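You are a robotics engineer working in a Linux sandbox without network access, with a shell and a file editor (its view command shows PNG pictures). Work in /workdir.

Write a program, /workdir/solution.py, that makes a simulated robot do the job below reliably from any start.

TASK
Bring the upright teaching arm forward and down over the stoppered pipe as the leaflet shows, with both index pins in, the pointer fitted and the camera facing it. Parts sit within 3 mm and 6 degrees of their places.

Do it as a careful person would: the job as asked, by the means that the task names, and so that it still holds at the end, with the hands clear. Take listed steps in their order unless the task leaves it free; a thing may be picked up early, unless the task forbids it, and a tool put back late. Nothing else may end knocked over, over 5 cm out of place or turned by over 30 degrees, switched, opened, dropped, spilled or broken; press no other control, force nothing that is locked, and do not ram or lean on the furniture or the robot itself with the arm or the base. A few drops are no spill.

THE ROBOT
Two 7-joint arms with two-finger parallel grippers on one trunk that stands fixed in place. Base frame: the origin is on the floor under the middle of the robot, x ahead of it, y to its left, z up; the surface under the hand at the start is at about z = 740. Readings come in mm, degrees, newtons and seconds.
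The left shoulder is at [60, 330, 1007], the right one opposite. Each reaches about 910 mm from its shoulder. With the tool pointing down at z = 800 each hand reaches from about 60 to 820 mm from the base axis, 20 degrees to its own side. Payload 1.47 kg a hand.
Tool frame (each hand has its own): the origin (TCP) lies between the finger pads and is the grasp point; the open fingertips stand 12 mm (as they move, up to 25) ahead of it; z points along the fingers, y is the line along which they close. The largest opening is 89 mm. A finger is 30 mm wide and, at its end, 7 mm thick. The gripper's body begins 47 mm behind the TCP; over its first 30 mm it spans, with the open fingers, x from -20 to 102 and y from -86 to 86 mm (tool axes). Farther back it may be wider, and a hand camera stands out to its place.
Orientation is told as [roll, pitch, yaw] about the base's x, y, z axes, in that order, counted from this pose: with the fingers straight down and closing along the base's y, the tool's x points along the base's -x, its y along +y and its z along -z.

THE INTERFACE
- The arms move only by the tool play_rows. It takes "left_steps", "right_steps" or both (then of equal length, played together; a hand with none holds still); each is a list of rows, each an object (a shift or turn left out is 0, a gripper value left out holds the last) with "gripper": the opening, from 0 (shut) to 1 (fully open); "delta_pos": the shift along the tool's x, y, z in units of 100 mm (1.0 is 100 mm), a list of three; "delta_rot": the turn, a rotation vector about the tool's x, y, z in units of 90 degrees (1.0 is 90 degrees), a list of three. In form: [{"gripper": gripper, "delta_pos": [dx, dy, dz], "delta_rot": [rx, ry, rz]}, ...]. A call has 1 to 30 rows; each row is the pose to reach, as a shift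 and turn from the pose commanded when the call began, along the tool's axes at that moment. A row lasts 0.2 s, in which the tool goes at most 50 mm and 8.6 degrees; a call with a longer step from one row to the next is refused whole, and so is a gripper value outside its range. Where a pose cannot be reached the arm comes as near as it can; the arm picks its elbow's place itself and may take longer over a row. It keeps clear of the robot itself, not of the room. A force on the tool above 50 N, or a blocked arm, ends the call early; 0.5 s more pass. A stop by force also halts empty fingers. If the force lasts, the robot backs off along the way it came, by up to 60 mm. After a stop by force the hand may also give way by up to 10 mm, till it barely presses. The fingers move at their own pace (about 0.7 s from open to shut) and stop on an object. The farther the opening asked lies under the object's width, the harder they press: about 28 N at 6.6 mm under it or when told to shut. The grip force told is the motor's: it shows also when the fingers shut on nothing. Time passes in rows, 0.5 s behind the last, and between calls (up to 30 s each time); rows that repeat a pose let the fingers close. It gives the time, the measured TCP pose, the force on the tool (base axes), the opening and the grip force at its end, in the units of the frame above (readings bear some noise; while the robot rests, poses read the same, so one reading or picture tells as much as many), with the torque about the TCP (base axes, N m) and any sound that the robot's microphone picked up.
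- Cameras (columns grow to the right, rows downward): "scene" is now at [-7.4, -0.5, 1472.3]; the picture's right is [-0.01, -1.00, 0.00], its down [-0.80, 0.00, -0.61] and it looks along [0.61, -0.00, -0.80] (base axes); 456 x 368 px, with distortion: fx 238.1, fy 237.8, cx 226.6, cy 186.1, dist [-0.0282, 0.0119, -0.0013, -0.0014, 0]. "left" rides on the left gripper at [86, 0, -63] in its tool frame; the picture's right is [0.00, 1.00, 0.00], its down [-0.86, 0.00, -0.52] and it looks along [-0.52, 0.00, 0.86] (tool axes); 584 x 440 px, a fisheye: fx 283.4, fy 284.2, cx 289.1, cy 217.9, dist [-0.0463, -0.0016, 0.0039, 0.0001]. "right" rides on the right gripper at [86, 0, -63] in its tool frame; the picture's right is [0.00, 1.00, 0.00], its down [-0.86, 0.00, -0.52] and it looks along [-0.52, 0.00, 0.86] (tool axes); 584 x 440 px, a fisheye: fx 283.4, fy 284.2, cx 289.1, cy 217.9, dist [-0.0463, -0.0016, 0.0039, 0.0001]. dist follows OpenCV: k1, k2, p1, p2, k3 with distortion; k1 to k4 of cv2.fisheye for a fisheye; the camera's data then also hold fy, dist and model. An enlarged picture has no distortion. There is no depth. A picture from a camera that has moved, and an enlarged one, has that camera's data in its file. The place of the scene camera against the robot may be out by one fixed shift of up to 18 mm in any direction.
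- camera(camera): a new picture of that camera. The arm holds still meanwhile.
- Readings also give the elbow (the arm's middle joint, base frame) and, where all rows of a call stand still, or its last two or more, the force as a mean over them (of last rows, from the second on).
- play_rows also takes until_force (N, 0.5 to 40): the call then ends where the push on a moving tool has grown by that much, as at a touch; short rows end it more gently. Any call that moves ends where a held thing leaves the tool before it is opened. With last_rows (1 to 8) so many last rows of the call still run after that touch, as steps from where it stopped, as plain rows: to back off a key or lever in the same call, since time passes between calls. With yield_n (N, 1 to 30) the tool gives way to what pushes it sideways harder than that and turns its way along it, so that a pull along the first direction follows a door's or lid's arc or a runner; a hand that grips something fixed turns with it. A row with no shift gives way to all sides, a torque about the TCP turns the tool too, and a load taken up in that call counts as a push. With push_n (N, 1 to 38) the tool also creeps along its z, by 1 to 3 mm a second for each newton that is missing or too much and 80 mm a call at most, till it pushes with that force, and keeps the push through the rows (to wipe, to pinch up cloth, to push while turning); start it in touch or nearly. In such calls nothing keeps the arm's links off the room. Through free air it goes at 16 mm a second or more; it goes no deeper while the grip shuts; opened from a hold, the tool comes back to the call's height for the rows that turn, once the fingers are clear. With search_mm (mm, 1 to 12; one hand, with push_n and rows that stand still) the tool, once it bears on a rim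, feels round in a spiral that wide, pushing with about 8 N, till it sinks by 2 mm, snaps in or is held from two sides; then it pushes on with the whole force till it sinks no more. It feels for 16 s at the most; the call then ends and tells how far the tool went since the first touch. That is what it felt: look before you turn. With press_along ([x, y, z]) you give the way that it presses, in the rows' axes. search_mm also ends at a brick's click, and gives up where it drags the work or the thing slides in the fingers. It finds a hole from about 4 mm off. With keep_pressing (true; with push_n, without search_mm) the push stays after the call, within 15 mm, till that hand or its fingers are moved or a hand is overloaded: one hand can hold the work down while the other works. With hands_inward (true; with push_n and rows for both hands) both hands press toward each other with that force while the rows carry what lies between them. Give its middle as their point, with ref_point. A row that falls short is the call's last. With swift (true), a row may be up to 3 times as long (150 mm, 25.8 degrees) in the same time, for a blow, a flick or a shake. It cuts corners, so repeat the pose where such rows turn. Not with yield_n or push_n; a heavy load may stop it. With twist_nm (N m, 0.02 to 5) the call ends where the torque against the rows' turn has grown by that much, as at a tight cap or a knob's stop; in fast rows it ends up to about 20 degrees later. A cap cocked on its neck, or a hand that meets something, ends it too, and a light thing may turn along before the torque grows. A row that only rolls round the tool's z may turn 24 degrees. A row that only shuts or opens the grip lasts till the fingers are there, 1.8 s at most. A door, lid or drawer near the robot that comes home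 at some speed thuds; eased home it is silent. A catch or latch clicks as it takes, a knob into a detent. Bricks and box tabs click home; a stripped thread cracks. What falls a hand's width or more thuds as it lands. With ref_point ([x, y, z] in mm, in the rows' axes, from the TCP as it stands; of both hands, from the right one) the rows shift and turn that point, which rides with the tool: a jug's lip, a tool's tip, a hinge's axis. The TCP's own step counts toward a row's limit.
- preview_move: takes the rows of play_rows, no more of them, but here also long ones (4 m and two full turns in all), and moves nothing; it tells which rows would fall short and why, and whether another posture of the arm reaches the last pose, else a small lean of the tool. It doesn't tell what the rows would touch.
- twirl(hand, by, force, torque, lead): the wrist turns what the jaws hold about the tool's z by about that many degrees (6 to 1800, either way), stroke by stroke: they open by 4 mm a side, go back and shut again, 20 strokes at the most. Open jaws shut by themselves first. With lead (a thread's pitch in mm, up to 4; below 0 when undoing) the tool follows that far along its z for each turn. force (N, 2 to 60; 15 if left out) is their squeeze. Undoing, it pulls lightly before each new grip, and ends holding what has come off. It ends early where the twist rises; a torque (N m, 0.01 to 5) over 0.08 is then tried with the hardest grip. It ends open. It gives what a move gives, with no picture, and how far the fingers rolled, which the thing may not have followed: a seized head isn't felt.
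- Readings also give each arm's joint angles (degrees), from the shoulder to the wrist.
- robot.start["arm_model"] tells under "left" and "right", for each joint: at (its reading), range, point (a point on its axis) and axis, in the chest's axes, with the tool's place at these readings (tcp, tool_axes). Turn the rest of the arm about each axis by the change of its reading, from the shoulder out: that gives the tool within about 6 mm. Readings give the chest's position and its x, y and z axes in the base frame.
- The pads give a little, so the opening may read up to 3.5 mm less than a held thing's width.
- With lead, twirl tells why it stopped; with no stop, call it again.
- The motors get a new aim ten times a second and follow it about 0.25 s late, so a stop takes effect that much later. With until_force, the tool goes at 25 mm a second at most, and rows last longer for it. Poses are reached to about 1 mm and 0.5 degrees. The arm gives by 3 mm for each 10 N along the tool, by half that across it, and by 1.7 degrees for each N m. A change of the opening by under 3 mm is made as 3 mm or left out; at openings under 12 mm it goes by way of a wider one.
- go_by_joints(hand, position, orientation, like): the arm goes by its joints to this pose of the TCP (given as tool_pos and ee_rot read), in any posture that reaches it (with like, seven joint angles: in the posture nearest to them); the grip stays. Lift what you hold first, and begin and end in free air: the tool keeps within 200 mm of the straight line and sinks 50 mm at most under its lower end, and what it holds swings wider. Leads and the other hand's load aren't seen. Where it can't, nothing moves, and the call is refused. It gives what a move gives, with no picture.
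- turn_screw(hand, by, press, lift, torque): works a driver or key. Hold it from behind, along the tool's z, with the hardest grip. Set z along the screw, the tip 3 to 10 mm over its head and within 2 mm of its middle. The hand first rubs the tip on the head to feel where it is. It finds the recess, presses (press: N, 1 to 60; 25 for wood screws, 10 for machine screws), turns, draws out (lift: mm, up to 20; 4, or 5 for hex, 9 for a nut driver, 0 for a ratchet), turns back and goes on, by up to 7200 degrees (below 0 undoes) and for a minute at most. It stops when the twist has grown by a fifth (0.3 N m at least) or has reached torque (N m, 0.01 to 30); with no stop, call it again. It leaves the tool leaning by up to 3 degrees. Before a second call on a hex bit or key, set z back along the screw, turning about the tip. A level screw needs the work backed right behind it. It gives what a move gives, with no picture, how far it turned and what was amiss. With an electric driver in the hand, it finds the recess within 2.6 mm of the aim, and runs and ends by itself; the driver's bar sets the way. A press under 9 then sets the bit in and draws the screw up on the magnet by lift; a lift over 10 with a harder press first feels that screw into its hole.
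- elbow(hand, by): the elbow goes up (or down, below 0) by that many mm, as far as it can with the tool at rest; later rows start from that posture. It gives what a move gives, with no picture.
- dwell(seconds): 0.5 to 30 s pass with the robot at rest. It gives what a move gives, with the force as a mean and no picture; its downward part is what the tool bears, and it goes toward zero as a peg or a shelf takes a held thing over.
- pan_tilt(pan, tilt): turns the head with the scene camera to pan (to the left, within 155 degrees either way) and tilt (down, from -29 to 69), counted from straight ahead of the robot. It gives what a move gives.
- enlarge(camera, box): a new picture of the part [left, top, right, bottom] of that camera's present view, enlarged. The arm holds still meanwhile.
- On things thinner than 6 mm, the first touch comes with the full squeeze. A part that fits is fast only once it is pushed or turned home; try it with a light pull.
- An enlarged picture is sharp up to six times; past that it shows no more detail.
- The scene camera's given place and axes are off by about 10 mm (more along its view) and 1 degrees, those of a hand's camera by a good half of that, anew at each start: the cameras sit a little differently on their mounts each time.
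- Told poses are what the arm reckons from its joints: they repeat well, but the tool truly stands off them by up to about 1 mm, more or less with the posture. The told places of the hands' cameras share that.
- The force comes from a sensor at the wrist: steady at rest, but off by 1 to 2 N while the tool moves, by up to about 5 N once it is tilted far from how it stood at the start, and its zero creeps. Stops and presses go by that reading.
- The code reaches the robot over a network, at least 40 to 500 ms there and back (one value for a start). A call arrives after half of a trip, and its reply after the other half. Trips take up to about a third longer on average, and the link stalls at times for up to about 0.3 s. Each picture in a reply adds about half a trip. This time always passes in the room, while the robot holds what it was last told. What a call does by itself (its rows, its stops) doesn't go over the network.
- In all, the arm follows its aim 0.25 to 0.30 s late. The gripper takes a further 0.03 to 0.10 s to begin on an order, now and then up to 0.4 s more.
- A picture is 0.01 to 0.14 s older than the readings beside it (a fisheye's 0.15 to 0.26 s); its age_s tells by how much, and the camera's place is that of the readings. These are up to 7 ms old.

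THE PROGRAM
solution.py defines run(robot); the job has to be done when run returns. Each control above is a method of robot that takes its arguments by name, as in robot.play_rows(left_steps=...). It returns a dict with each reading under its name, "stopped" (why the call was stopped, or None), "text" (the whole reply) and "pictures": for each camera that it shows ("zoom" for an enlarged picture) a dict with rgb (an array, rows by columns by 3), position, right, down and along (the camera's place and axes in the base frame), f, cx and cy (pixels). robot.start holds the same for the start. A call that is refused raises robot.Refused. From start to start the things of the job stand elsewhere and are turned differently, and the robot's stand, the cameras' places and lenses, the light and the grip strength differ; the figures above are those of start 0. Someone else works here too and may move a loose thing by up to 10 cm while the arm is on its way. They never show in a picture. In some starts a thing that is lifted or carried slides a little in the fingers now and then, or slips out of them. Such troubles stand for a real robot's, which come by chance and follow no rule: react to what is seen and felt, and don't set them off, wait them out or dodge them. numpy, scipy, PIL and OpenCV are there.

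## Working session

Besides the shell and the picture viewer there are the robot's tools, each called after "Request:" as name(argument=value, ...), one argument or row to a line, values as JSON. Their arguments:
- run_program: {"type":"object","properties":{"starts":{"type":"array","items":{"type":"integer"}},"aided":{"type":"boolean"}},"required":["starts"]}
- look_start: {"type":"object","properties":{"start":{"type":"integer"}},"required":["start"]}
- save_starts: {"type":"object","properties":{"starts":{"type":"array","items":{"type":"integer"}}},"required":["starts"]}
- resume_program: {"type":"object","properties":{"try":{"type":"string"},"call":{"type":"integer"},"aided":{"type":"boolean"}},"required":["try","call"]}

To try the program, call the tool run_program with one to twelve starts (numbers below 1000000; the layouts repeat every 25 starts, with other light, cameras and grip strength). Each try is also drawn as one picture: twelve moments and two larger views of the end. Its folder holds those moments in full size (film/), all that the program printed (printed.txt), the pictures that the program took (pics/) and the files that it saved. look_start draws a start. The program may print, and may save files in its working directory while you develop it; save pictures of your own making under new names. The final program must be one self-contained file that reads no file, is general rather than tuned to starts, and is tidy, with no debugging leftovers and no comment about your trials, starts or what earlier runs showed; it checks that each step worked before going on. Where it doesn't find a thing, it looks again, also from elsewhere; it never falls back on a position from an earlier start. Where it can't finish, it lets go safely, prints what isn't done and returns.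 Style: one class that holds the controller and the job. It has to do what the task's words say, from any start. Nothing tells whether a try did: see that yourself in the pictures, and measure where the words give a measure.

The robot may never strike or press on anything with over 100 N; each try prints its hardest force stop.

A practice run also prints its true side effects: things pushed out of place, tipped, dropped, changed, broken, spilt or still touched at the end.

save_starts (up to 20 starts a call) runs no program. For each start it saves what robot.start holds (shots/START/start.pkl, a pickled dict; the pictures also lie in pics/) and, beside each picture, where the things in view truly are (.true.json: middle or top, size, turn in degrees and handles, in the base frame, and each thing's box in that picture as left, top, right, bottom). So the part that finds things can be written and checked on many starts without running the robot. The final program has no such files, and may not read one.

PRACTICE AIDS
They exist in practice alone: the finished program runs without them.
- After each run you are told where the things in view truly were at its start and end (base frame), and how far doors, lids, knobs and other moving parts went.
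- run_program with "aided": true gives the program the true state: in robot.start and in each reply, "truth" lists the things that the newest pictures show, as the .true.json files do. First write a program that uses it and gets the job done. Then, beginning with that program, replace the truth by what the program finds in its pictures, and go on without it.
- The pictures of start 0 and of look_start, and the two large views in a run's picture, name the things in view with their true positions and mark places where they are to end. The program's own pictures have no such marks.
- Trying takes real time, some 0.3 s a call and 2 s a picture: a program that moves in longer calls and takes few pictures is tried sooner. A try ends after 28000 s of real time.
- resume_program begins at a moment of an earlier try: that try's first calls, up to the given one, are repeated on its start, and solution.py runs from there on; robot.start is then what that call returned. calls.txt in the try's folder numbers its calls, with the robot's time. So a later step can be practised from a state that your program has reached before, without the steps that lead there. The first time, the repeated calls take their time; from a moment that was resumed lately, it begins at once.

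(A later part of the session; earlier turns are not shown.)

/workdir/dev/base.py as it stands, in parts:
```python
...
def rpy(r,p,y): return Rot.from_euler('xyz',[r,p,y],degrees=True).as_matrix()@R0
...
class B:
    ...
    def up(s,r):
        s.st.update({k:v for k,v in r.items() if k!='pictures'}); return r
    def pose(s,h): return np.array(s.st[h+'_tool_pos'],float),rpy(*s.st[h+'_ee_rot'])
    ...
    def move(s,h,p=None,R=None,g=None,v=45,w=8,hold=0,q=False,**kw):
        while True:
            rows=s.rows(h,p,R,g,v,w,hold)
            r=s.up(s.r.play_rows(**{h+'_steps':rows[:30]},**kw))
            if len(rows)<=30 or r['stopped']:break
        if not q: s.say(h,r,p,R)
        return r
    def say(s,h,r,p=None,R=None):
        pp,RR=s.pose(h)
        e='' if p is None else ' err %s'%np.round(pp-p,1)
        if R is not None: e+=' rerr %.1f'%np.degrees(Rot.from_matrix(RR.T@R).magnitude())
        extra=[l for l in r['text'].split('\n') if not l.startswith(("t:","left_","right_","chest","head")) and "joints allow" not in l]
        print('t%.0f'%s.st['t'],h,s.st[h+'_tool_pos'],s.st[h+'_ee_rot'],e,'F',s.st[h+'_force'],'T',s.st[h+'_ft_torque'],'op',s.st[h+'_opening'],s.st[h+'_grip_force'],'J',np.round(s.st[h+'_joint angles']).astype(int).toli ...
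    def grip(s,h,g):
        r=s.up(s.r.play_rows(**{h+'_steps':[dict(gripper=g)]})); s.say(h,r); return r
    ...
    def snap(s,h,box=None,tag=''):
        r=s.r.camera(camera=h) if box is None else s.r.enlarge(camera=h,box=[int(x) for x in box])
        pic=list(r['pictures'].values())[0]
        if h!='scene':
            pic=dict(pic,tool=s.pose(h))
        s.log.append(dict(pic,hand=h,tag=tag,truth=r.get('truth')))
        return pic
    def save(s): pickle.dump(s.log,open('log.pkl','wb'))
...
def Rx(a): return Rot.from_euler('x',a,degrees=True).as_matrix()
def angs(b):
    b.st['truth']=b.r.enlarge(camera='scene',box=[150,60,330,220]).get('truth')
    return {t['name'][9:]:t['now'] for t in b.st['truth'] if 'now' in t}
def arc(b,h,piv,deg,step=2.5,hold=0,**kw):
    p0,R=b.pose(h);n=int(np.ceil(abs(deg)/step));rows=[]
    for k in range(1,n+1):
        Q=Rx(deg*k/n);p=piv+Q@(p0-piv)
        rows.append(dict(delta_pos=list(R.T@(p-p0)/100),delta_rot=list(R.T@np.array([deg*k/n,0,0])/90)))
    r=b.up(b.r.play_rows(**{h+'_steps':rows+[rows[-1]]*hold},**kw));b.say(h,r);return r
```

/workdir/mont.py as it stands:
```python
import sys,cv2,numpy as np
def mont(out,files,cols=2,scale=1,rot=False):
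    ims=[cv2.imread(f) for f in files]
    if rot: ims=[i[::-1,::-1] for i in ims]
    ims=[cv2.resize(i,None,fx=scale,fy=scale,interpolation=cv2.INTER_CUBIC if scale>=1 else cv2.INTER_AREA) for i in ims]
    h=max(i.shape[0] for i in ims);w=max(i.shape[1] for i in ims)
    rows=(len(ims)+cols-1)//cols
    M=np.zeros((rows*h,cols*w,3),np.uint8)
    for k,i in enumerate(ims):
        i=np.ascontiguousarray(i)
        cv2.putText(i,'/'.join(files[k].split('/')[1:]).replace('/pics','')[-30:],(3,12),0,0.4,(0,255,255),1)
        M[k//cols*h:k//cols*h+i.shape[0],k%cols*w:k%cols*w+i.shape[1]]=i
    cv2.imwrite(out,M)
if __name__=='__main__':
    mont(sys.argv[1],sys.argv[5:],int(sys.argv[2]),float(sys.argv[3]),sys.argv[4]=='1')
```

View /workdir/runs/006_start0/film.png

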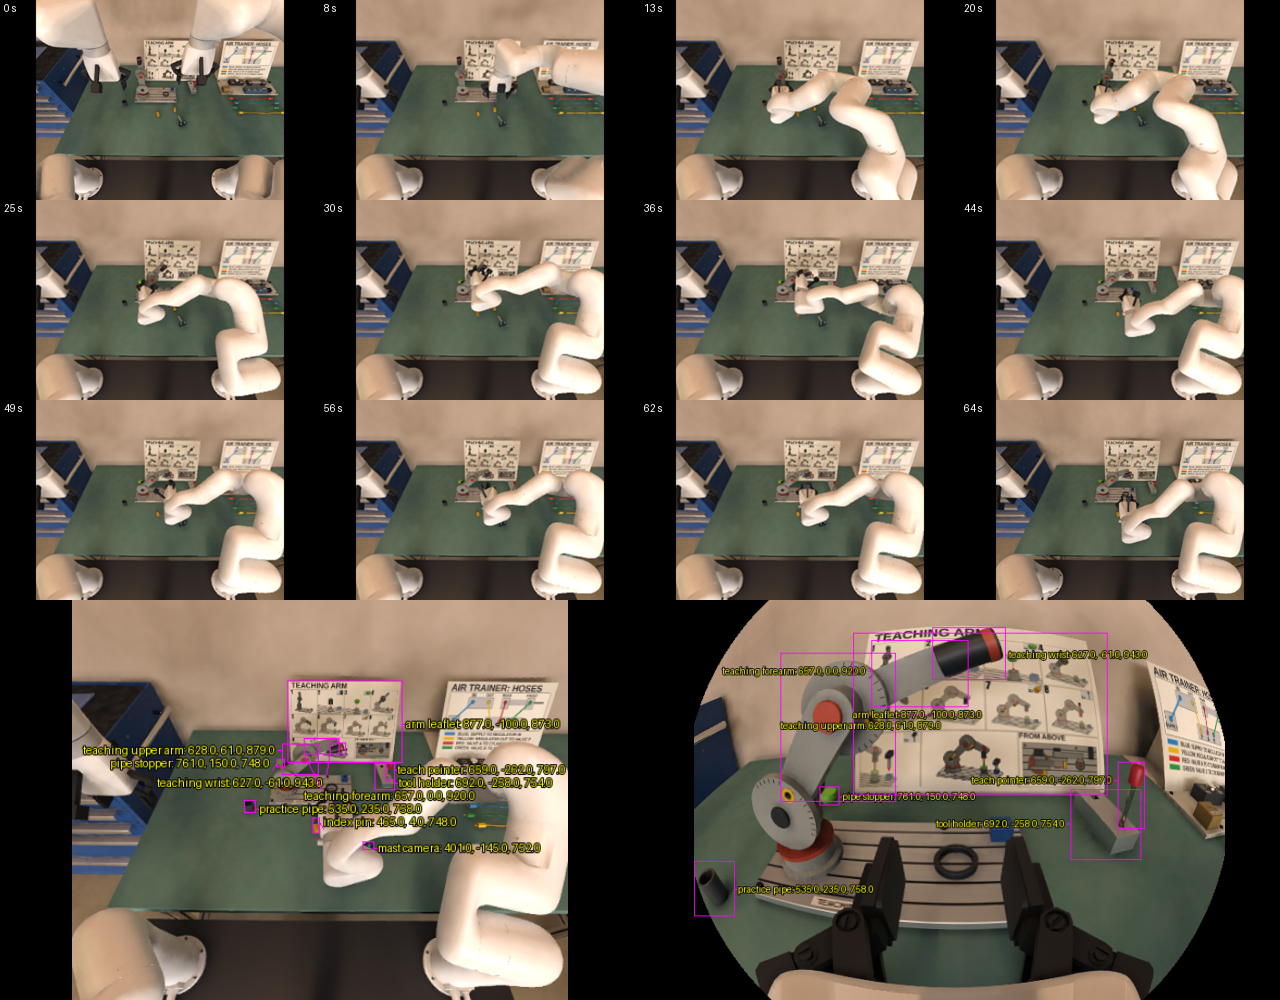

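```bash
cd /workdir; cat >> dev/base.py <<'E'
def seen(b,name):
    T=b.r.enlarge(camera='scene',box=[130,60,350,260]).get('truth')
    print([(t['centre'],t.get('yaw'),t.get('tilt'),t.get('foot_top_z')) for t in T if t['name']==name])
def fine(b,h,p,R,**kw):
    b.move(h,p,R,hold=2,q=True,**kw);return b.move(h,p,R,hold=2,**kw)
def push(b,h,n,rows=6,**kw):
    r=b.up(b.r.play_rows(**{h+'_steps':[dict(delta_pos=[0,0,0])]*rows},push_n=n,**kw));b.say(h,r);return r
E
cat > dev/e5.py <<'E'
def run(robot):
    b=B(robot);Y=110;A=np.array
    b.move('right',[330,-400,1050],rpy(0,0,-40))
    h='left';R=rpy(0,0,30)
    ring=A([623,Y-164.7,752])
    b.move(h,[535,235,860],R,g=.6);fine(b,h,[535,235,779],R);b.grip(h,0)
    b.move(h,[535,235,820],R);b.snap(h,[200,250,380,430])
    b.move(h,[480,100,820],R);b.move(h,[500,-55,820],R);fine(b,h,ring+[0,0,39+12],R);b.snap(h,[200,250,380,430])
    b.move(h,ring+[0,0,39-4],R,v=1.5,until_force=4);b.grip(h,.55);b.move(h,ring+[0,0,110],R);seen(b,'practice pipe')
    b.move(h,[480,-55,860],R);b.move(h,[480,280,860],R);R=rpy(0,0,-60)
    b.move(h,[600,280,860],rpy(0,0,120));R=rpy(0,0,270);b.move(h,[740,280,860],R)
    b.move(h,[761,150,830],R);fine(b,h,[761,150,774],R);b.snap(h);b.grip(h,0)
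    b.move(h,[761,150,830],R);b.snap(h,[200,250,380,430]);b.move(h,[740,280,860],R);R=rpy(0,0,30);b.move(h,[600,280,860],rpy(0,0,120));b.move(h,[480,280,860],R);b.move(h,[480,-55,860],R)
    fine(b,h,ring+[0,0,36+26+14],R);b.snap(h,[200,250,380,430])
    b.move(h,ring+[0,0,36+26-4],R,v=1.5,until_force=4);push(b,h,10);b.grip(h,.55);b.move(h,ring+[0,0,130],R);seen(b,'pipe stopper');b.snap(h,[200,200,380,380])
    b.move(h,[480,-55,900],R)
    b.move('left',[330,400,1050],rpy(0,0,0))
    h='right'
    H=rpy(0,-90,0)
    b.move(h,[450,0,1000],rpy(0,-20,-20))
    b.move(h,[530,Y,897],H,hold=2)
    b.move(h,[606,Y,897],H,v=20,hold=2,g=.7)
    b.grip(h,0)
    piv=np.array([623,Y,822.])
    arc(b,h,piv,40,hold=2)
    b.grip(h,.7);print(angs(b))
    p,R=b.pose(h);b.move(h,p-[70,0,0]);b.snap(h)
    el=piv+Rx(40)@[0,0,110]
    g=el+Rx(40)@[0,0,64];g[0]=636
    b.move(h,g-[100,0,0],Rx(40)@H,g=.6,hold=2)
    b.move(h,g,Rx(40)@H,v=20,hold=2)
    b.grip(h,0)
    arc(b,h,el,70,hold=2)
    b.grip(h,.6);print(angs(b))
    p,R=b.pose(h);b.move(h,p-[100,0,0]);b.snap(h)
    wr=el+Rx(110)@[0,0,100]
    Ht=rpy(0,-120,0)
    g=wr+Rx(110)@[0,0,16]-Rx(110)@Ht[:,2]*16
    b.move(h,g-Rx(110)@Ht[:,2]*70,Rx(110)@Ht,g=.5,hold=2)
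    b.move(h,g,Rx(110)@Ht,v=20,hold=2);b.snap(h)
    b.grip(h,0)
    arc(b,h,wr,70,hold=2)
    b.grip(h,.5);print(angs(b))
    p,R=b.pose(h);b.move(h,p-R[:,2]*100);b.snap(h)
    b.move(h,[450,-150,1000],rpy(0,0,-180))
    b.move(h,[400,-350,1000],rpy(0,0,-180))
    b.save()
E
cat dev/base.py dev/e5.py > solution.py
```

```text
(no output)
```

Request:
run_program(
  starts=[0],
  aided=true,
)

```text
start 0: the program ran to its end; ended at 117 s after 70 calls; force stops 0; side effects: none; picture: runs/007_start0/film.png
truly, at the start (base frame, mm): index pin middle [465.0, 4.0, 748.0], turned -79.0 degrees; index pin middle [504.0, -114.0, 748.0], turned -91.0 degrees; practice pipe middle [535.0, 235.0, 758.0], turned 150.0 degrees; pipe stopper middle [761.0, 150.0, 748.0], turned -145.0 degrees; mast camera middle [401.0, -145.0, 752.0], turned -157.0 degrees; teach pointer middle [659.0, -262.0, 797.0], turned -83.0 degrees; teaching wrist middle [627.0, 110.0, 1039.0], turned to -0.0 degrees (shut -10.0, open 95.0); teaching forearm middle [657.0, 110.0, 973.0], turned to -0.0 degrees (shut -10.0, open 95.0); teaching upper arm middle [628.0, 110.0, 896.0], turned to -0.0 degrees (shut -10.0, open 55.0)
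truly, at the end (base frame, mm): index pin middle [465.0, 4.0, 748.0], turned -79.0 degrees; index pin middle [504.0, -114.0, 748.0], turned -91.0 degrees; practice pipe middle [624.0, -55.0, 770.0], turned 150.0 degrees; pipe stopper middle [624.0, -55.0, 788.0], turned -25.0 degrees; mast camera middle [401.0, -145.0, 752.0], turned -157.0 degrees; teach pointer middle [659.0, -262.0, 797.0], turned -83.0 degrees; green hose plug middle [510.0, -535.0, 747.0], turned 90.0 degrees; yellow hose plug middle [468.0, -559.0, 747.0], turned 90.0 degrees; blue hose plug middle [552.0, -559.0, 747.0], turned 90.0 degrees; red hose plug middle [594.0, -535.0, 747.0], turned 90.0 degrees; tool holder middle [692.0, -258.0, 754.0], turned -83.0 degrees; teaching wrist middle [627.0, -54.0, 866.0], turned to 69.9 degrees (shut -10.0, open 95.0); teaching forearm middle [657.0, 1.0, 893.0], turned to 70.3 degrees (shut -10.0, open 95.0)
truly, parts that move: teaching wrist turns from -10 (shut) to 95 (open) degrees: -0 at the start, -0.6 to 69.9 on the way, 69.9 at the end; teaching forearm turns from -10 (shut) to 95 (open) degrees: -0 at the start, -0 to 71.2 on the way, 70.3 at the end; teaching upper arm turns from -10 (shut) to 55 (open) degrees: -0 at the start, -0 to 40 on the way, 39.7 at the end
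5] [89.8, -50.0, -89.8]  err [ 0.5 -0.1 -0.8] rerr 0.1 F [0.4, -0.4, -0.2] T [0.03, 0.04, 0.02] op 53.7 0.0 J [61, 16, -9, 133, -123, 69, 15]  stops so far: 1
t86 right [636.1, -1.6, 956.1] [89.8, -50.0, -89.9]  err [0.1 0.2 0.8] rerr 0.1 F [0.5, -0.3, 0.0] T [0.02, 0.05, 0.0] op 53.7 0.1 J [53, 26, -12, 117, -130, 60, 16]  stops so far: 1
t87 right [635.7, -3.1, 955.0] [89.7, -50.2, -89.8]  F [-0.8, -3.3, -0.3] T [0.07, -0.34, 0.42] op 31.9 28.0 J [53, 26, -12, 117, -130, 60, 16]  stops so far: 1
t94 right [635.9, -21.2, 883.5] [90.0, 20.0, -89.9]  F [-3.6, -5.8, -0.3] T [0.11, -0.29, -0.02] op 31.7 27.8 J [45, 34, -4, 118, -135, 68, 92]  stops so far: 1
t95 right [635.9, -21.1, 883.5] [90.0, 20.0, -89.9]  F [0.4, -0.4, -0.3] T [0.02, 0.01, 0.01] op 53.2 0.1 J [45, 34, -4, 118, -135, 68, 92]  stops so far: 1
{'forearm': 71.2, 'wrist': 0.2, 'upper arm': 39.8}
t97 right [536.1, -19.7, 884.2] [90.3, 20.0, -89.6]  err [0.2 1.4 0.7] F [0.4, -0.4, -0.4] T [0.02, 0.0, 0.01] op 53.2 0.2 J [51, 26, 1, 134, -127, 78, 94]  stops so far: 1
t98 right [548.5, -29.0, 880.6] [79.6, 17.1, -121.8]  err [-0.   0.3 -0.7] rerr 0.3 F [0.5, -0.4, -0.1] T [0.03, 0.04, -0.04] op 44.4 0.1 J [50, 33, 5, 113, -91, 80, 73]  stops so far: 1
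t100 right [609.5, -61.7, 869.2] [79.5, 17.5, -121.5]  err [ 0.4  0.5 -0.1] rerr 0.3 F [0.4, -0.3, -0.2] T [0.02, 0.03, -0.06] op 44.4 0.0 J [45, 36, 2, 110, -98, 74, 73]  stops so far: 1
t102 right [609.4, -61.9, 868.8] [79.5, 17.4, -121.5]  F [0.5, -0.1, -0.4] T [0.0, -0.25, -0.26] op 24.0 27.5 J [45, 36, 2, 110, -98, 74, 73]  stops so far: 1
t109 right [609.1, -54.5, 864.1] [0.0, 60.2, 180.0]  F [-2.6, -3.1, -0.2] T [0.05, 0.18, -0.13] op 24.0 27.9 J [27, 22, 5, 120, -120, 34, 141]  stops so far: 1
t111 right [610.1, -54.5, 864.0] [0.0, 60.2, 180.0]  F [0.4, -0.1, -0.3] T [0.03, 0.03, -0.01] op 44.4 0.0 J [27, 22, 5, 120, -120, 34, 141]  stops so far: 1
{'wrist': 69.9, 'forearm': 70.3, 'upper arm': 39.7}
t112 right [522.5, -54.0, 914.3] [-0.3, 60.3, 179.9]  err [-0.8  0.5  0.6] F [0.3, -0.2, -0.6] T [0.03, -0.02, 0.0] op 44.4 0.0 J [31, 4, 8, 136, -110, 36, 136]  stops so far: 1
t114 right [450.1, -150.1, 1000.1] [0.1, 0.1, -179.8]  err [ 0.1 -0.1  0.1] rerr 0.2 F [0.4, 0.2, 0.0] T [-0.03, 0.06, 0.0] op 44.4 0.1 J [35, -9, -10, 121, -2, 68, 26]  stops so far: 1
t117 right [399.3, -348.8, 999.5] [0.0, -0.3, 179.9]  err [-0.7  1.2 -0.5] rerr 0.3 F [0.6, -0.1, -0.1] T [0.03, 0.08, 0.0] op 44.4 0.1 J [25, -29, -24, 136, -12, 71, 8]  stops so far: 1
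```

```bash
cd /workdir; head -42 runs/007_start0/printed.txt | sed 's/stops so far.*//' | cut -c1-200 | grep -v "F \[-\?0\.[0-9], -\?0\.[0-9], -\?0\.[0-9]\].*op 53"; P=runs/007_start0/pics; python3 mont.py m2.png 4 0.65 1 $(ls $P/*.png | grep -v 000_ | while read f; do python3 -c "
import json,sys
j=json.load(open('$f'[:-3]+'json'))
if j['position'][2]<1400: print('$f')"; done)
```

```text
t2 right [329.8, -400.7, 1049.7] [0.1, -0.1, -39.7]  err [-0.2 -0.7 -0.3] rerr 0.3 F [0.2, -0.1, -0.2] T [0.0, 0.04, 0.01] op 88.9 0.0 J [33, -49, -31, 136, -23, 89, -128]  
t4 left [535.1, 235.4, 860.1] [0.1, 0.1, 30.1]  err [0.1 0.4 0.1] rerr 0.2 F [0.0, 0.6, 0.1] T [-0.1, -0.01, -0.01] op 52.8 0.0 J [53, 15, -44, 122, 14, 48, -148]  
t7 left [535.4, 235.3, 779.3] [0.1, 0.0, 30.1]  err [0.4 0.3 0.3] rerr 0.1 F [0.0, 0.1, -0.1] T [-0.01, -0.01, 0.0] op 52.8 0.0 J [49, 26, -38, 124, 26, 38, -157]  
t8 left [534.9, 234.2, 779.2] [-0.1, -0.3, 29.8]  F [0.0, 0.1, -0.1] T [-0.03, 0.01, 0.0] op 31.7 27.7 J [50, 26, -38, 124, 26, 38, -157]  
t9 left [534.3, 236.2, 819.7] [-0.2, 0.2, 29.9]  err [-0.7  1.2 -0.3] rerr 0.3 F [0.1, -0.1, -0.2] T [0.04, 0.0, 0.01] op 31.7 28.4 J [52, 20, -42, 124, 20, 43, -153]  
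t10 left [481.6, 100.1, 819.5] [-0.1, 0.0, 30.1]  err [ 1.6  0.1 -0.5] rerr 0.1 F [0.2, 0.1, -0.2] T [0.0, 0.03, -0.01] op 31.7 27.7 J [66, 18, -38, 125, 17, 42, -134]  
t12 left [500.2, -55.0, 819.9] [0.2, -0.1, 30.3]  err [ 0.2  0.  -0.1] rerr 0.4 F [0.1, 0.1, -0.3] T [0.0, 0.0, -0.01] op 31.7 27.8 J [68, 36, -32, 98, 23, 53, -123]  
t14 left [622.6, -55.5, 803.0] [0.0, 0.0, 30.2]  err [-0.4 -0.8  0. ] rerr 0.2 F [0.0, 0.2, -0.2] T [-0.03, 0.01, -0.01] op 31.7 27.9 J [51, 57, -28, 63, 26, 66, -127]  
t17 left [623.0, -55.0, 791.5] [0.0, 0.0, 30.2]  err [ 0.  -0.3  4.5] rerr 0.2 F [-0.2, 0.2, 0.5] T [-0.07, -0.03, 0.0] op 31.7 27.9 J [50, 58, -28, 64, 26, 64, -127] stopped in row 11 (left hand): th
t18 left [623.0, -54.9, 791.4] [0.0, 0.0, 30.2]  F [-0.1, 0.7, 0.1] T [-0.11, -0.01, 0.0] op 48.8 0.0 J [50, 58, -28, 64, 26, 64, -127]  
t19 left [622.5, -54.5, 861.5] [0.0, 0.0, 29.7]  err [-0.5  0.2 -0.5] rerr 0.3 F [-0.5, 0.2, -1.1] T [-0.01, -0.07, 0.0] op 48.8 0.1 J [50, 53, -28, 60, 23, 72, -126]  
[([623.0, -55.0, 770.0], 149.0, 0, [752.0, 788.0])]
t21 left [480.8, -54.2, 860.8] [-0.1, -0.1, 29.7]  err [0.8 0.8 0.8] rerr 0.3 F [0.1, 0.0, 0.1] T [0.0, 0.03, 0.0] op 48.8 0.0 J [70, 29, -32, 101, 18, 55, -120]  
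t23 left [477.5, 279.7, 859.3] [-0.1, 0.0, 30.0]  err [-2.5 -0.3 -0.7] rerr 0.1 F [0.1, 0.2, 0.5] T [-0.03, 0.02, 0.01] op 48.8 0.2 J [54, 0, -47, 136, 0, 44, -143]  
t26 left [600.7, 280.0, 860.0] [0.1, -0.2, 120.3]  err [0.7 0.  0. ] rerr 0.4 F [-0.3, 0.6, -0.2] T [-0.09, -0.04, -0.02] op 48.8 0.0 J [52, 32, -54, 107, 31, 57, -75]  
t31 left [740.0, 281.2, 859.0] [-0.2, -0.3, -89.9]  err [ 0.   1.2 -1. ] rerr 0.4 F [-0.2, 0.5, -0.4] T [-0.06, -0.03, 0.01] op 48.8 0.0 J [32, 66, -63, 57, 55, 83, 73]  
t33 left [759.2, 149.3, 830.6] [0.6, 0.1, -90.0]  err [-1.8 -0.7  0.6] rerr 0.6 F [-0.7, 0.0, 0.3] T [-0.03, -0.07, -0.01] op 48.8 0.1 J [16, 78, -13, 16, 13, 86, 103]  
t36 left [760.7, 150.2, 773.9] [-0.2, 0.0, -90.0]  err [-0.3  0.2 -0.1] rerr 0.2 F [-0.1, 0.2, 0.1] T [-0.04, -0.03, 0.0] op 48.8 0.2 J [17, 76, -10, 28, 10, 77, 102]  
t37 left [760.6, 150.2, 773.6] [-0.2, 0.0, -90.0]  F [-0.4, 0.2, 0.0] T [-0.04, -0.06, 0.01] op 31.7 27.4 J [17, 76, -10, 28, 10, 77, 102]  
t38 left [759.9, 151.4, 829.8] [0.3, -0.1, -90.0]  err [-1.1  1.4 -0.2] rerr 0.3 F [-0.2, 0.3, -0.2] T [-0.05, -0.03, -0.01] op 31.7 27.9 J [16, 75, -9, 21, 9, 84, 103]  
t40 left [741.1, 278.9, 860.6] [-0.2, -0.2, -90.0]  err [ 1.1 -1.1  0.6] rerr 0.3 F [-0.7, 0.0, 0.0] T [-0.01, -0.11, 0.0] op 31.7 28.0 J [10, 51, -11, 60, 9, 70, 90]  
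t44 left [599.9, 280.3, 860.0] [-0.1, 0.1, 120.2]  err [-0.1  0.3  0. ] rerr 0.2 F [-0.2, 0.3, -0.1] T [-0.06, -0.03, 0.0] op 31.7 27.5 J [-8, 21, 15, 109, -7, 51, -50]  
t47 left [480.6, 280.4, 859.8] [0.3, 0.0, 29.8]  err [ 0.6  0.4 -0.2] rerr 0.4 F [0.1, 0.5, 0.0] T [-0.07, 0.01, -0.01] op 31.7 28.1 J [-18, 0, 25, 136, -1, 44, -143]  
t49 left [480.3, -54.8, 860.4] [0.0, 0.1, 30.0]  err [0.3 0.2 0.4] rerr 0.1 F [0.4, 0.3, 0.3] T [-0.06, 0.02, 0.0] op 31.7 27.6 J [14, 29, 33, 101, -19, 56, -95]  
t52 left [622.6, -54.5, 828.6] [-0.2, 0.0, 29.9]  err [-0.4  0.2  0.6] rerr 0.2 F [0.2, 0.2, -0.5] T [-0.04, 0.02, 0.0] op 31.7 28.2 J [19, 54, 27, 63, -23, 67, -105]  
t56 left [623.3, -55.4, 813.4] [0.3, -0.2, 30.4]  err [ 0.3 -0.7  3.4] rerr 0.5 F [-0.3, 0.2, 0.3] T [-0.04, -0.01, 0.0] op 31.7 27.4 J [20, 56, 26, 62, -24, 67, -105] stopped in row 13 (left hand): t
t58 left [623.5, -55.7, 813.3] [0.2, -0.3, 30.4]  F [-2.9, 2.9, 10.4] T [0.08, 0.17, 0.0] op 31.7 27.8 J [20, 56, 26, 62, -24, 67, -104]  
t59 left [623.4, -55.8, 813.3] [0.3, -0.2, 30.4]  F [0.1, -0.1, -0.3] T [0.01, 0.01, 0.0] op 49.3 0.1 J [20, 56, 26, 62, -24, 67, -105]  
t60 left [622.6, -54.8, 874.6] [0.0, 0.1, 29.8]  err [-0.4 -0.1 -7.4] rerr 0.2 F [0.0, 0.2, -0.1] T [-0.02, -0.01, 0.0] op 49.3 0.0 J [20, 52, 27, 58, -22, 74, -106]  
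[([624.0, -55.0, 788.0], -25.0, 0, [780.0, 797.0])]
t63 left [480.3, -55.1, 900.1] [0.1, 0.1, 29.8]  err [ 0.3 -0.1  0.1] rerr 0.2 F [-0.3, 0.2, -0.1] T [-0.04, -0.04, 0.0] op 49.3 0.1 J [14, 26, 34, 98, -16, 61, -97]  
t66 left [327.7, 399.4, 1048.2] [-0.1, 0.0, 0.3]  err [-2.3 -0.6 -1.8] rerr 0.3 F [0.0, 0.4, -0.2] T [-0.06, 0.0, 0.0] op 49.3 0.0 J [20, -45, -24, 137, -17, 86, -175]  
t69 right [450.4, -1.9, 999.5] [-0.1, -19.9, -20.2]  err [ 0.4 -1.9 -0.5] rerr 0.3 F [0.1, -0.1, -0.1] T [0.02, 0.02, -0.01] op 88.9 0.0 J [52, 1, -4, 114, -22, 59, -102]  
t73 right [529.5, 111.8, 897.6] [156.6, -89.9, -156.4]  err [-0.5  1.8  0.6] rerr 0.2 F [0.3, -0.7, -0.4] T [0.02, -0.01, 0.07] op 88.9 0.1 J [69, 36, -9, 112, -112, 71, -27]  
t75 right [605.9, 110.1, 896.9] [158.2, -89.8, -158.0]  err [-0.1  0.1 -0.1] rerr 0.3 F [0.4, -0.4, -0.2] T [0.03, 0.02, 0.01] op 62.0 0.0 J [63, 42, -12, 101, -117, 64, -28]  
t76 right [605.8, 107.5, 896.9] [162.6, -89.8, -162.9]  F [-2.7, -4.9, 0.8] T [0.03, -0.1, -0.11] op 40.7 28.3 J [63, 42, -12, 101, -117, 64, -28]  
t80 right [606.1, 61.9, 879.1] [89.8, -50.1, -90.0]  F [-0.6, -2.1, 2.9] T [-0.09, 0.28, -0.29] op 40.7 27.6 J [58, 40, -9, 109, -122, 67, 17]  
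t81 right [605.6, 62.9, 877.9] [89.8, -50.1, -90.0]  F [0.2, -0.6, -0.3] T [0.03, 0.01, 0.04] op 62.5 0.2 J [58, 40, -9, 109, -122, 67, 17]  
{'upper arm': 40.0, 'forearm': 2.0, 'wrist': 0.0}
t82 right [535.9, 61.9, 878.2] [89.7, -50.1, -89.9]  err [ 0.3 -1.   0.3] F [0.6, -0.9, -0.4] T [0.03, -0.01, 0.08] op 62.5 0.1 J [63, 34, -6, 119, -118, 74, 18]  
```

View /workdir/m2.png

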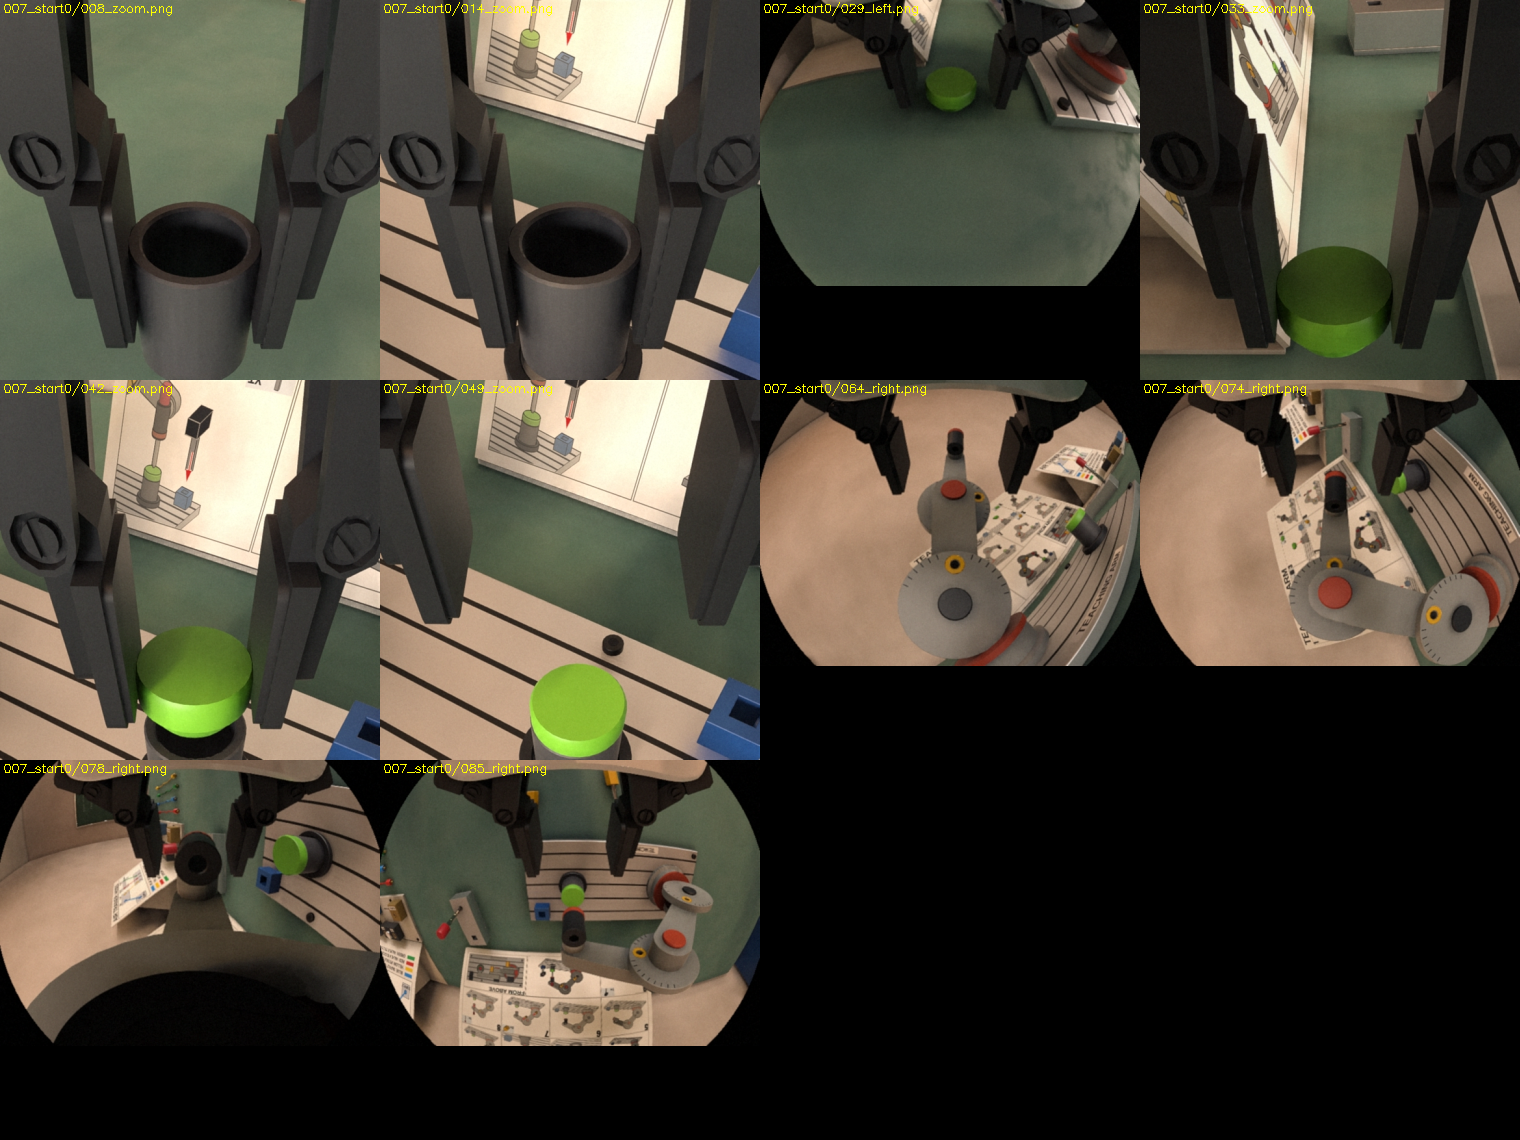

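```bash
cd /workdir; cat > dev/e6.py <<'E'
def run(robot):
    b=B(robot);Y=110;A=np.array
    h='left'
    r=b.up(robot.go_by_joints(hand=h,position=[400,200,950],orientation=[0,0,0],like=[60,-20,-30,130,-10,70,-140]));b.say(h,r)
    piv=np.array([623,Y,822.]);el=piv+Rx(39.7)@[0,0,110]
    for c,a,hole,fx in(((465,4),11,piv+Rx(40)@[0,0,32],600),((504,-114),-1,el+Rx(109.7)@[0,0,32],635)):
        R=rpy(0,0,a);d=-R[:,0];p=A([*c,767])-27*d
        b.move(h,p+[0,0,60],R,g=.45);fine(b,h,p,R);b.grip(h,.25);b.grip(h,0)
        b.move(h,p+[0,0,60],R);b.snap(h,[220,220,360,400]);seen(b,'index pin')
        R=rpy(0,0,0);hole[0]=fx;t=hole+[-55,0,19]
        b.move(h,t+[-40,0,0],R);fine(b,h,t+[-5,0,0],R);b.snap(h,[220,260,360,420]);seen(b,'index pin')
        b.move(h,t+[15 if fx>620 else 32,0,0],R,v=1.5,until_force=6);seen(b,'index pin');print(angs(b))
        b.grip(h,.35);seen(b,'index pin');b.move(h,t+[-20,0,0],R);b.snap(h,[220,260,360,420]);b.grip(h,0)
        b.move(h,t+[30,0,0],R,v=1.5,until_force=12);seen(b,'index pin');b.move(h,t+[-40,0,0],R);seen(b,'index pin');print(angs(b));b.snap(h)
    b.move(h,[400,200,950],rpy(0,0,0))
    h='right';R=rpy(0,0,-180)
    b.move(h,[600,-262,960],R,g=.45);fine(b,h,[659,-262,855],R);b.grip(h,.27);b.grip(h,0)
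    b.move(h,[659,-262,900],R,v=10);b.snap(h);seen(b,'teach pointer')
    R=rpy(0,0,-90);b.move(h,[623,-200,1010],R);fine(b,h,[623,Y-164.5,884+111+5],R);b.snap(h);b.snap(h,[250,160,330,360]);seen(b,'teach pointer')
    b.move(h,[623,Y-164.5,905],R,v=3,until_force=4);seen(b,'teach pointer');b.grip(h,.4);b.move(h,[623,Y-164.5,1000],R);seen(b,'teach pointer');print(angs(b));b.snap(h)
    b.save()
E
cat dev/base.py dev/e6.py > solution.py; tail -2 runs/007_start0/calls.txt | cut -c1-200
```

```text
69 114.5 s play_rows
70 116.8 s play_rows
```

Request:
resume_program(
  try="runs/007_start0",
  call=70,
  aided=true,
)

```text
start 0: the program ran to its end; ended at 201 s after 78 calls; force stops 0; side effects: none; picture: runs/008_start0/film.png
truly, at the start (base frame, mm): index pin middle [465.0, 4.0, 748.0], turned -79.0 degrees; index pin middle [504.0, -114.0, 748.0], turned -91.0 degrees; practice pipe middle [535.0, 235.0, 758.0], turned 150.0 degrees; pipe stopper middle [761.0, 150.0, 748.0], turned -145.0 degrees; mast camera middle [401.0, -145.0, 752.0], turned -157.0 degrees; teach pointer middle [659.0, -262.0, 797.0], turned -83.0 degrees; teaching wrist middle [627.0, 110.0, 1039.0], turned to -0.0 degrees (shut -10.0, open 95.0); teaching forearm middle [657.0, 110.0, 973.0], turned to -0.0 degrees (shut -10.0, open 95.0); teaching upper arm middle [628.0, 110.0, 896.0], turned to -0.0 degrees (shut -10.0, open 55.0)
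truly, at the end (base frame, mm): index pin middle [601.0, 90.0, 845.0], turned -92.0 degrees; index pin middle [634.0, 9.0, 893.0], turned -90.0 degrees; practice pipe middle [624.0, -55.0, 770.0], turned 150.0 degrees; pipe stopper middle [624.0, -55.0, 788.0], turned -25.0 degrees; mast camera middle [401.0, -145.0, 752.0], turned -157.0 degrees; teach pointer middle [623.0, -56.0, 849.0], turned 7.0 degrees; teaching forearm middle [657.0, -1.0, 888.0], turned to 71.0 degrees (shut -10.0, open 95.0); teaching wrist middle [627.0, -56.0, 859.0], turned to 66.2 degrees (shut -10.0, open 95.0); teaching upper arm middle [628.0, 60.0, 878.0], turned to 41.7 degrees (shut -10.0, open 55.0); arm leaflet middle [877.0, -100.0, 873.0], turned -90.0 degrees; tool holder middle [692.0, -258.0, 754.0], turned -83.0 degrees
truly, parts that move: teaching wrist turns from -10 (shut) to 95 (open) degrees: -0 at the start, -0.6 to 69.9 on the way, 66.2 at the end; teaching forearm turns from -10 (shut) to 95 (open) degrees: -0 at the start, -0 to 71.2 on the way, 71 at the end; teaching upper arm turns from -10 (shut) to 55 (open) degrees: -0 at the start, -0 to 41.7 on the way, 41.7 at the end
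.0] [-0.3, -0.1, 0.1]  err [-1.  -0.5 -1. ] rerr 0.3 F [-0.7, 0.5, -0.1] T [-0.09, -0.07, -0.01] op 0.0 19.9 J [48, -22, -25, 140, -10, 60, -150]  stops so far: 1
t177 right [599.5, -263.6, 960.8] [0.0, 0.0, 179.8]  err [-0.5 -1.6  0.8] rerr 0.2 F [0.2, -0.2, -0.3] T [0.03, 0.02, 0.0] op 39.6 0.0 J [28, 16, -24, 100, 7, 66, 2]  stops so far: 1
t180 right [659.1, -261.7, 854.8] [0.0, -0.1, -179.6]  err [ 0.1  0.3 -0.2] rerr 0.4 F [0.3, -0.1, -0.2] T [0.02, 0.04, 0.0] op 39.6 0.1 J [23, 34, -20, 92, 13, 57, -2]  stops so far: 1
t181 right [659.1, -261.7, 854.8] [0.0, -0.1, -179.6]  F [0.3, -0.4, -0.1] T [0.06, 0.04, 0.0] op 23.5 0.1 J [23, 34, -20, 92, 13, 57, -2]  stops so far: 1
t182 right [659.1, -261.7, 854.8] [0.1, -0.1, -179.6]  F [0.4, -0.3, -0.4] T [0.03, 0.05, 0.0] op 18.0 28.3 J [23, 34, -20, 92, 13, 57, -2]  stops so far: 1
t184 right [658.7, -262.0, 900.0] [0.0, 0.1, 179.8]  err [-0.3  0.   0. ] rerr 0.2 F [0.2, -0.2, -1.0] T [0.03, 0.03, 0.0] op 18.0 28.3 J [25, 31, -23, 89, 13, 63, -1]  stops so far: 1
[([659.0, -262.0, 842.0], -84.0, 1, [789.0, 894.0])]
t187 right [622.7, -199.9, 1010.5] [-0.2, 0.2, -90.0]  err [-0.3  0.1  0.5] rerr 0.3 F [0.2, -0.1, -1.3] T [0.02, 0.03, 0.01] op 18.0 27.7 J [19, 20, -8, 83, 3, 76, -79]  stops so far: 1
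t190 right [623.2, -54.1, 999.7] [0.2, -0.1, -90.0]  err [ 0.2  0.4 -0.3] rerr 0.2 F [0.3, -0.1, -0.4] T [0.02, 0.05, 0.0] op 18.0 27.6 J [28, 32, -3, 68, 1, 80, -65]  stops so far: 1
[([623.0, -54.0, 941.0], 7.0, 2, [888.0, 994.0])]
t198 right [622.8, -55.4, 908.0] [0.1, 0.0, -90.1]  err [-0.2 -0.9  3. ] rerr 0.1 F [-0.1, -3.1, 0.5] T [-0.09, 0.05, 0.01] op 18.0 28.3 J [29, 34, -4, 80, 3, 66, -65] stopped in row 3 (right hand): the force on the tool changed by as much as was asked; the commanded pose now lies on the row's line, as far along as the tool got stops so far: 1 stopped in row 3 (right hand): the force on the tool changed by as much as was asked; the commanded pose now lies on the row's line, as far along as the tool got
[([623.0, -56.0, 850.0], 7.0, 1, [797.0, 902.0])]
t199 right [621.8, -53.6, 907.7] [-0.2, 0.0, -89.8]  F [-1.5, 0.9, -0.8] T [0.03, 0.12, 0.05] op 35.2 0.0 J [29, 34, -4, 80, 3, 66, -66]  stops so far: 1
t200 right [623.8, -55.6, 1000.5] [0.0, 0.0, -89.9]  err [ 0.8 -1.1  0.5] rerr 0.1 F [0.5, -0.4, 0.2] T [0.07, 0.07, 0.0] op 35.6 0.0 J [28, 32, -4, 67, 2, 80, -65]  stops so far: 1
[([623.0, -56.0, 849.0], 7.0, 1, [797.0, 902.0])]
{'forearm': 71.0, 'wrist': 66.2, 'upper arm': 41.7}
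```

```bash
cd /workdir; python3 - <<'E'
s=open('dev/base.py').read()
s=s.replace('''r['stopped'] or '',' '.join(extra))''','''(r['stopped'] or '')[:75],' '.join(e for e in extra if not e.startswith('stop'))[:200])''')
open('dev/base.py','w').write(s)
E
head -46 runs/008_start0/printed.txt | sed 's/stops so far.*//; s/ J .*\]//; s/stopped in.*/STOP/' | cut -c1-200 ; P=runs/008_start0/pics; python3 mont.py m2.png 4 0.65 1 $(ls $P/*.png | grep -v 000_ | while read f; do python3 -c "
import json,sys
j=json.load(open('$f'[:-3]+'json'))
if j['position'][2]<1400: print('$f')"; done | tail -12)
```

```text
t119 left [400.0, 200.2, 950.1] [0.1, 0.0, -0.2]  F [-0.1, 0.1, 0.0] T [-0.03, -0.02, -0.02] op 49.3 0.1  
t121 left [439.7, -0.8, 827.4] [0.0, 0.2, 11.4]  err [1.2 0.4 0.4] rerr 0.4 F [0.2, 0.0, 0.2] T [-0.01, 0.01, 0.0] op 40.5 0.2  
t123 left [438.0, -1.3, 767.4] [0.0, -0.1, 10.9]  err [-0.5 -0.1  0.4] rerr 0.1 F [0.0, 0.3, -0.1] T [-0.05, 0.0, -0.01] op 40.5 0.1  
t125 left [438.1, -1.3, 767.4] [0.0, -0.1, 10.9]  F [0.0, 0.3, -0.1] T [-0.05, 0.0, -0.01] op 22.4 0.1  
t126 left [438.1, -1.3, 767.5] [0.0, -0.1, 10.9]  F [0.0, 0.2, 0.1] T [-0.03, -0.01, 0.0] op 18.7 27.9  
t127 left [438.1, -1.1, 826.5] [0.1, 0.0, 10.8]  err [-0.4  0.1 -0.5] rerr 0.2 F [-0.4, 0.2, 0.0] T [-0.04, -0.05, -0.01] op 18.7 28.2  
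[([465.0, 4.0, 808.0], -79.0, 90, [799.0, 816.0]), ([504.0, -114.0, 748.0], -91.0, 90, [740.0, 756.0])]
t129 left [505.1, 90.0, 866.1] [-0.3, -0.1, 0.4]  err [0.1 0.6 0.6] rerr 0.5 F [-0.3, 0.8, -0.3] T [-0.1, -0.03, 0.0] op 18.7 27.9  
t131 left [539.7, 89.4, 865.0] [0.4, -0.1, 0.3]  err [-0.3 -0.  -0.5] rerr 0.5 F [0.1, 0.3, -0.2] T [-0.04, 0.01, 0.0] op 18.7 27.7  
[([567.0, 90.0, 846.0], -90.0, 90, [838.0, 854.0]), ([504.0, -114.0, 748.0], -91.0, 90, [740.0, 756.0])]
t137 left [574.0, 89.7, 864.7] [0.0, 0.2, -0.1]  err [-3.   0.3 -0.8] rerr 0.2 F [-0.2, 1.6, -2.8] T [-0.02, 0.05, 0.03] op 18.7 27.3 STOP
[([601.0, 90.0, 845.0], -90.0, 90, [837.0, 854.0]), ([504.0, -114.0, 748.0], -91.0, 90, [740.0, 756.0])]
{'upper arm': 39.7, 'forearm': 70.3, 'wrist': 69.9}
t138 left [574.1, 88.9, 865.8] [0.0, 0.2, -0.1]  F [0.1, 0.3, 0.0] T [-0.04, 0.01, -0.01] op 31.7 0.0  
[([601.0, 91.0, 845.0], -89.0, 92, [835.0, 854.0]), ([504.0, -114.0, 748.0], -91.0, 90, [740.0, 756.0])]
t139 left [524.7, 89.8, 865.5] [-0.1, 0.0, -0.1]  err [-0.3  0.4 -0. ] rerr 0.1 F [0.0, 0.0, 0.1] T [0.0, 0.01, 0.0] op 31.7 0.0  
t140 left [524.8, 89.7, 865.6] [-0.1, 0.0, -0.1]  F [0.1, 0.2, 0.0] T [-0.04, 0.01, 0.0] op 0.0 22.5  
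t146 left [557.9, 88.6, 866.1] [-0.1, 0.0, -0.1]  err [-17.1  -0.8   0.6] rerr 0.1 F [-0.7, 0.5, 0.0] T [-0.06, 0.03, 0.0] op 0.0 22.0 STOP
[([601.0, 90.0, 845.0], -89.0, 91, [835.0, 854.0]), ([504.0, -114.0, 748.0], -91.0, 90, [740.0, 756.0])]
t147 left [505.7, 89.9, 865.3] [-0.1, -0.1, -0.1]  err [ 0.7  0.5 -0.2] rerr 0.2 F [0.1, 0.2, -0.2] T [-0.03, 0.02, -0.01] op 0.0 22.5  
[([601.0, 91.0, 845.0], -90.0, 92, [835.0, 854.0]), ([504.0, -114.0, 748.0], -91.0, 90, [740.0, 756.0])]
{'upper arm': 39.8, 'forearm': 70.4, 'wrist': 69.9}
t149 left [477.8, -113.7, 826.5] [0.3, 0.1, -0.8]  err [ 0.8 -0.2 -0.5] rerr 0.4 F [0.6, 0.6, 0.0] T [-0.09, 0.04, -0.01] op 40.0 0.0  
t152 left [477.6, -114.1, 767.5] [-0.1, 0.0, -0.9]  err [ 0.6 -0.6  0.5] rerr 0.1 F [0.0, 0.2, 0.0] T [-0.04, 0.0, -0.01] op 40.0 0.0  
t153 left [477.6, -114.0, 767.5] [-0.1, 0.0, -0.9]  F [0.0, 0.2, 0.2] T [-0.03, 0.0, -0.01] op 22.0 0.0  
t154 left [477.6, -114.0, 767.5] [-0.1, 0.0, -0.9]  F [0.0, 0.2, 0.0] T [-0.03, 0.01, -0.01] op 18.7 27.8  
t155 left [476.5, -112.8, 827.0] [-0.1, 0.0, -0.9]  err [-0.5  0.7  0. ] rerr 0.1 F [0.1, 0.3, 0.1] T [-0.04, 0.03, 0.0] op 18.7 27.7  
[([601.0, 91.0, 845.0], -90.0, 92, [835.0, 854.0]), ([502.0, -113.0, 808.0], -91.0, 90, [799.0, 816.0])]
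t156 left [541.0, 8.5, 915.2] [0.3, -0.1, -0.4]  err [ 1.  -1.1  0.4] rerr 0.5 F [-0.1, 0.3, 0.1] T [-0.04, 0.0, -0.01] op 18.7 28.1  
t159 left [574.9, 8.9, 915.2] [0.3, 0.0, 0.1]  err [-0.1 -0.7  0.4] rerr 0.3 F [-0.3, 0.6, 0.0] T [-0.08, -0.03, -0.01] op 18.7 28.5  
[([601.0, 91.0, 845.0], -90.0, 92, [835.0, 854.0]), ([601.0, 9.0, 896.0], -90.0, 90, [888.0, 905.0])]
t162 left [594.9, 10.2, 915.3] [-0.1, 0.1, 0.2]  err [-0.1  0.6  0.5] rerr 0.2 F [-1.0, 0.9, 0.0] T [-0.02, -0.01, 0.05] op 18.7 27.9  
[([601.0, 91.0, 845.0], -90.0, 92, [835.0, 854.0]), ([621.0, 11.0, 896.0], -90.0, 90, [888.0, 905.0])]
{'forearm': 70.4, 'upper arm': 39.9, 'wrist': 69.9}
t164 left [593.3, 7.1, 915.5] [-0.3, 0.3, -0.2]  F [-3.7, -1.5, 0.2] T [-0.04, 0.06, 0.04] op 31.2 0.1  
[([601.0, 91.0, 845.0], -90.0, 92, [835.0, 854.0]), ([621.0, 11.0, 895.0], -89.0, 93, [885.0, 906.0])]
t164 left [562.0, 11.7, 914.3] [0.1, -0.3, 0.3]  err [ 2.   2.1 -0.5] rerr 0.4 F [-0.2, 0.2, 0.2] T [-0.04, -0.02, 0.0] op 31.7 0.1  
t166 left [561.7, 12.0, 913.9] [0.2, -0.3, 0.3]  F [0.2, 0.1, 0.3] T [-0.02, 0.02, 0.0] op 0.0 19.9  
t171 left [591.2, 10.1, 914.1] [0.3, 0.5, -0.4]  err [-18.8   0.5  -0.7] rerr 0.7 F [-1.1, -0.1, 0.5] T [-0.06, -0.01, -0.01] op 0.0 21.9 STOP
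[([601.0, 90.0, 845.0], -91.0, 91, [836.0, 854.0]), ([634.0, 9.0, 893.0], -91.0, 90, [885.0, 902.0])]
t172 left [540.8, 10.5, 914.7] [-0.2, -0.4, 0.2]  err [ 0.8  0.9 -0.1] rerr 0.5 F [-0.1, 0.3, -0.2] T [-0.04, -0.02, 0.01] op 0.0 20.3  
[([601.0, 90.0, 845.0], -91.0, 91, [836.0, 854.0]), ([634.0, 9.0, 893.0], -90.0, 91, [883.0, 903.0])]
{'upper arm': 41.5, 'forearm': 70.6, 'wrist': 69.9}
t174 left [399.0, 199.5, 949.0] [-0.3, -0.1, 0.1]  err [-1.  -0.5 -1. ] rerr 0.3 F [-0.7, 0.5, -0.1] T [-0.09, -0.07, -0.01] op 0.0 19.9  
t177 right [599.5, -263.6, 960.8] [0.0, 0.0, 179.8]  err [-0.5 -1.6  0.8] rerr 0.2 F [0.2, -0.2, -0.3] T [0.03, 0.02, 0.0] op 39.6 0.0  
t180 right [659.1, -261.7, 854.8] [0.0, -0.1, -179.6]  err [ 0.1  0.3 -0.2] rerr 0.4 F [0.3, -0.1, -0.2] T [0.02, 0.04, 0.0] op 39.6 0.1  
```

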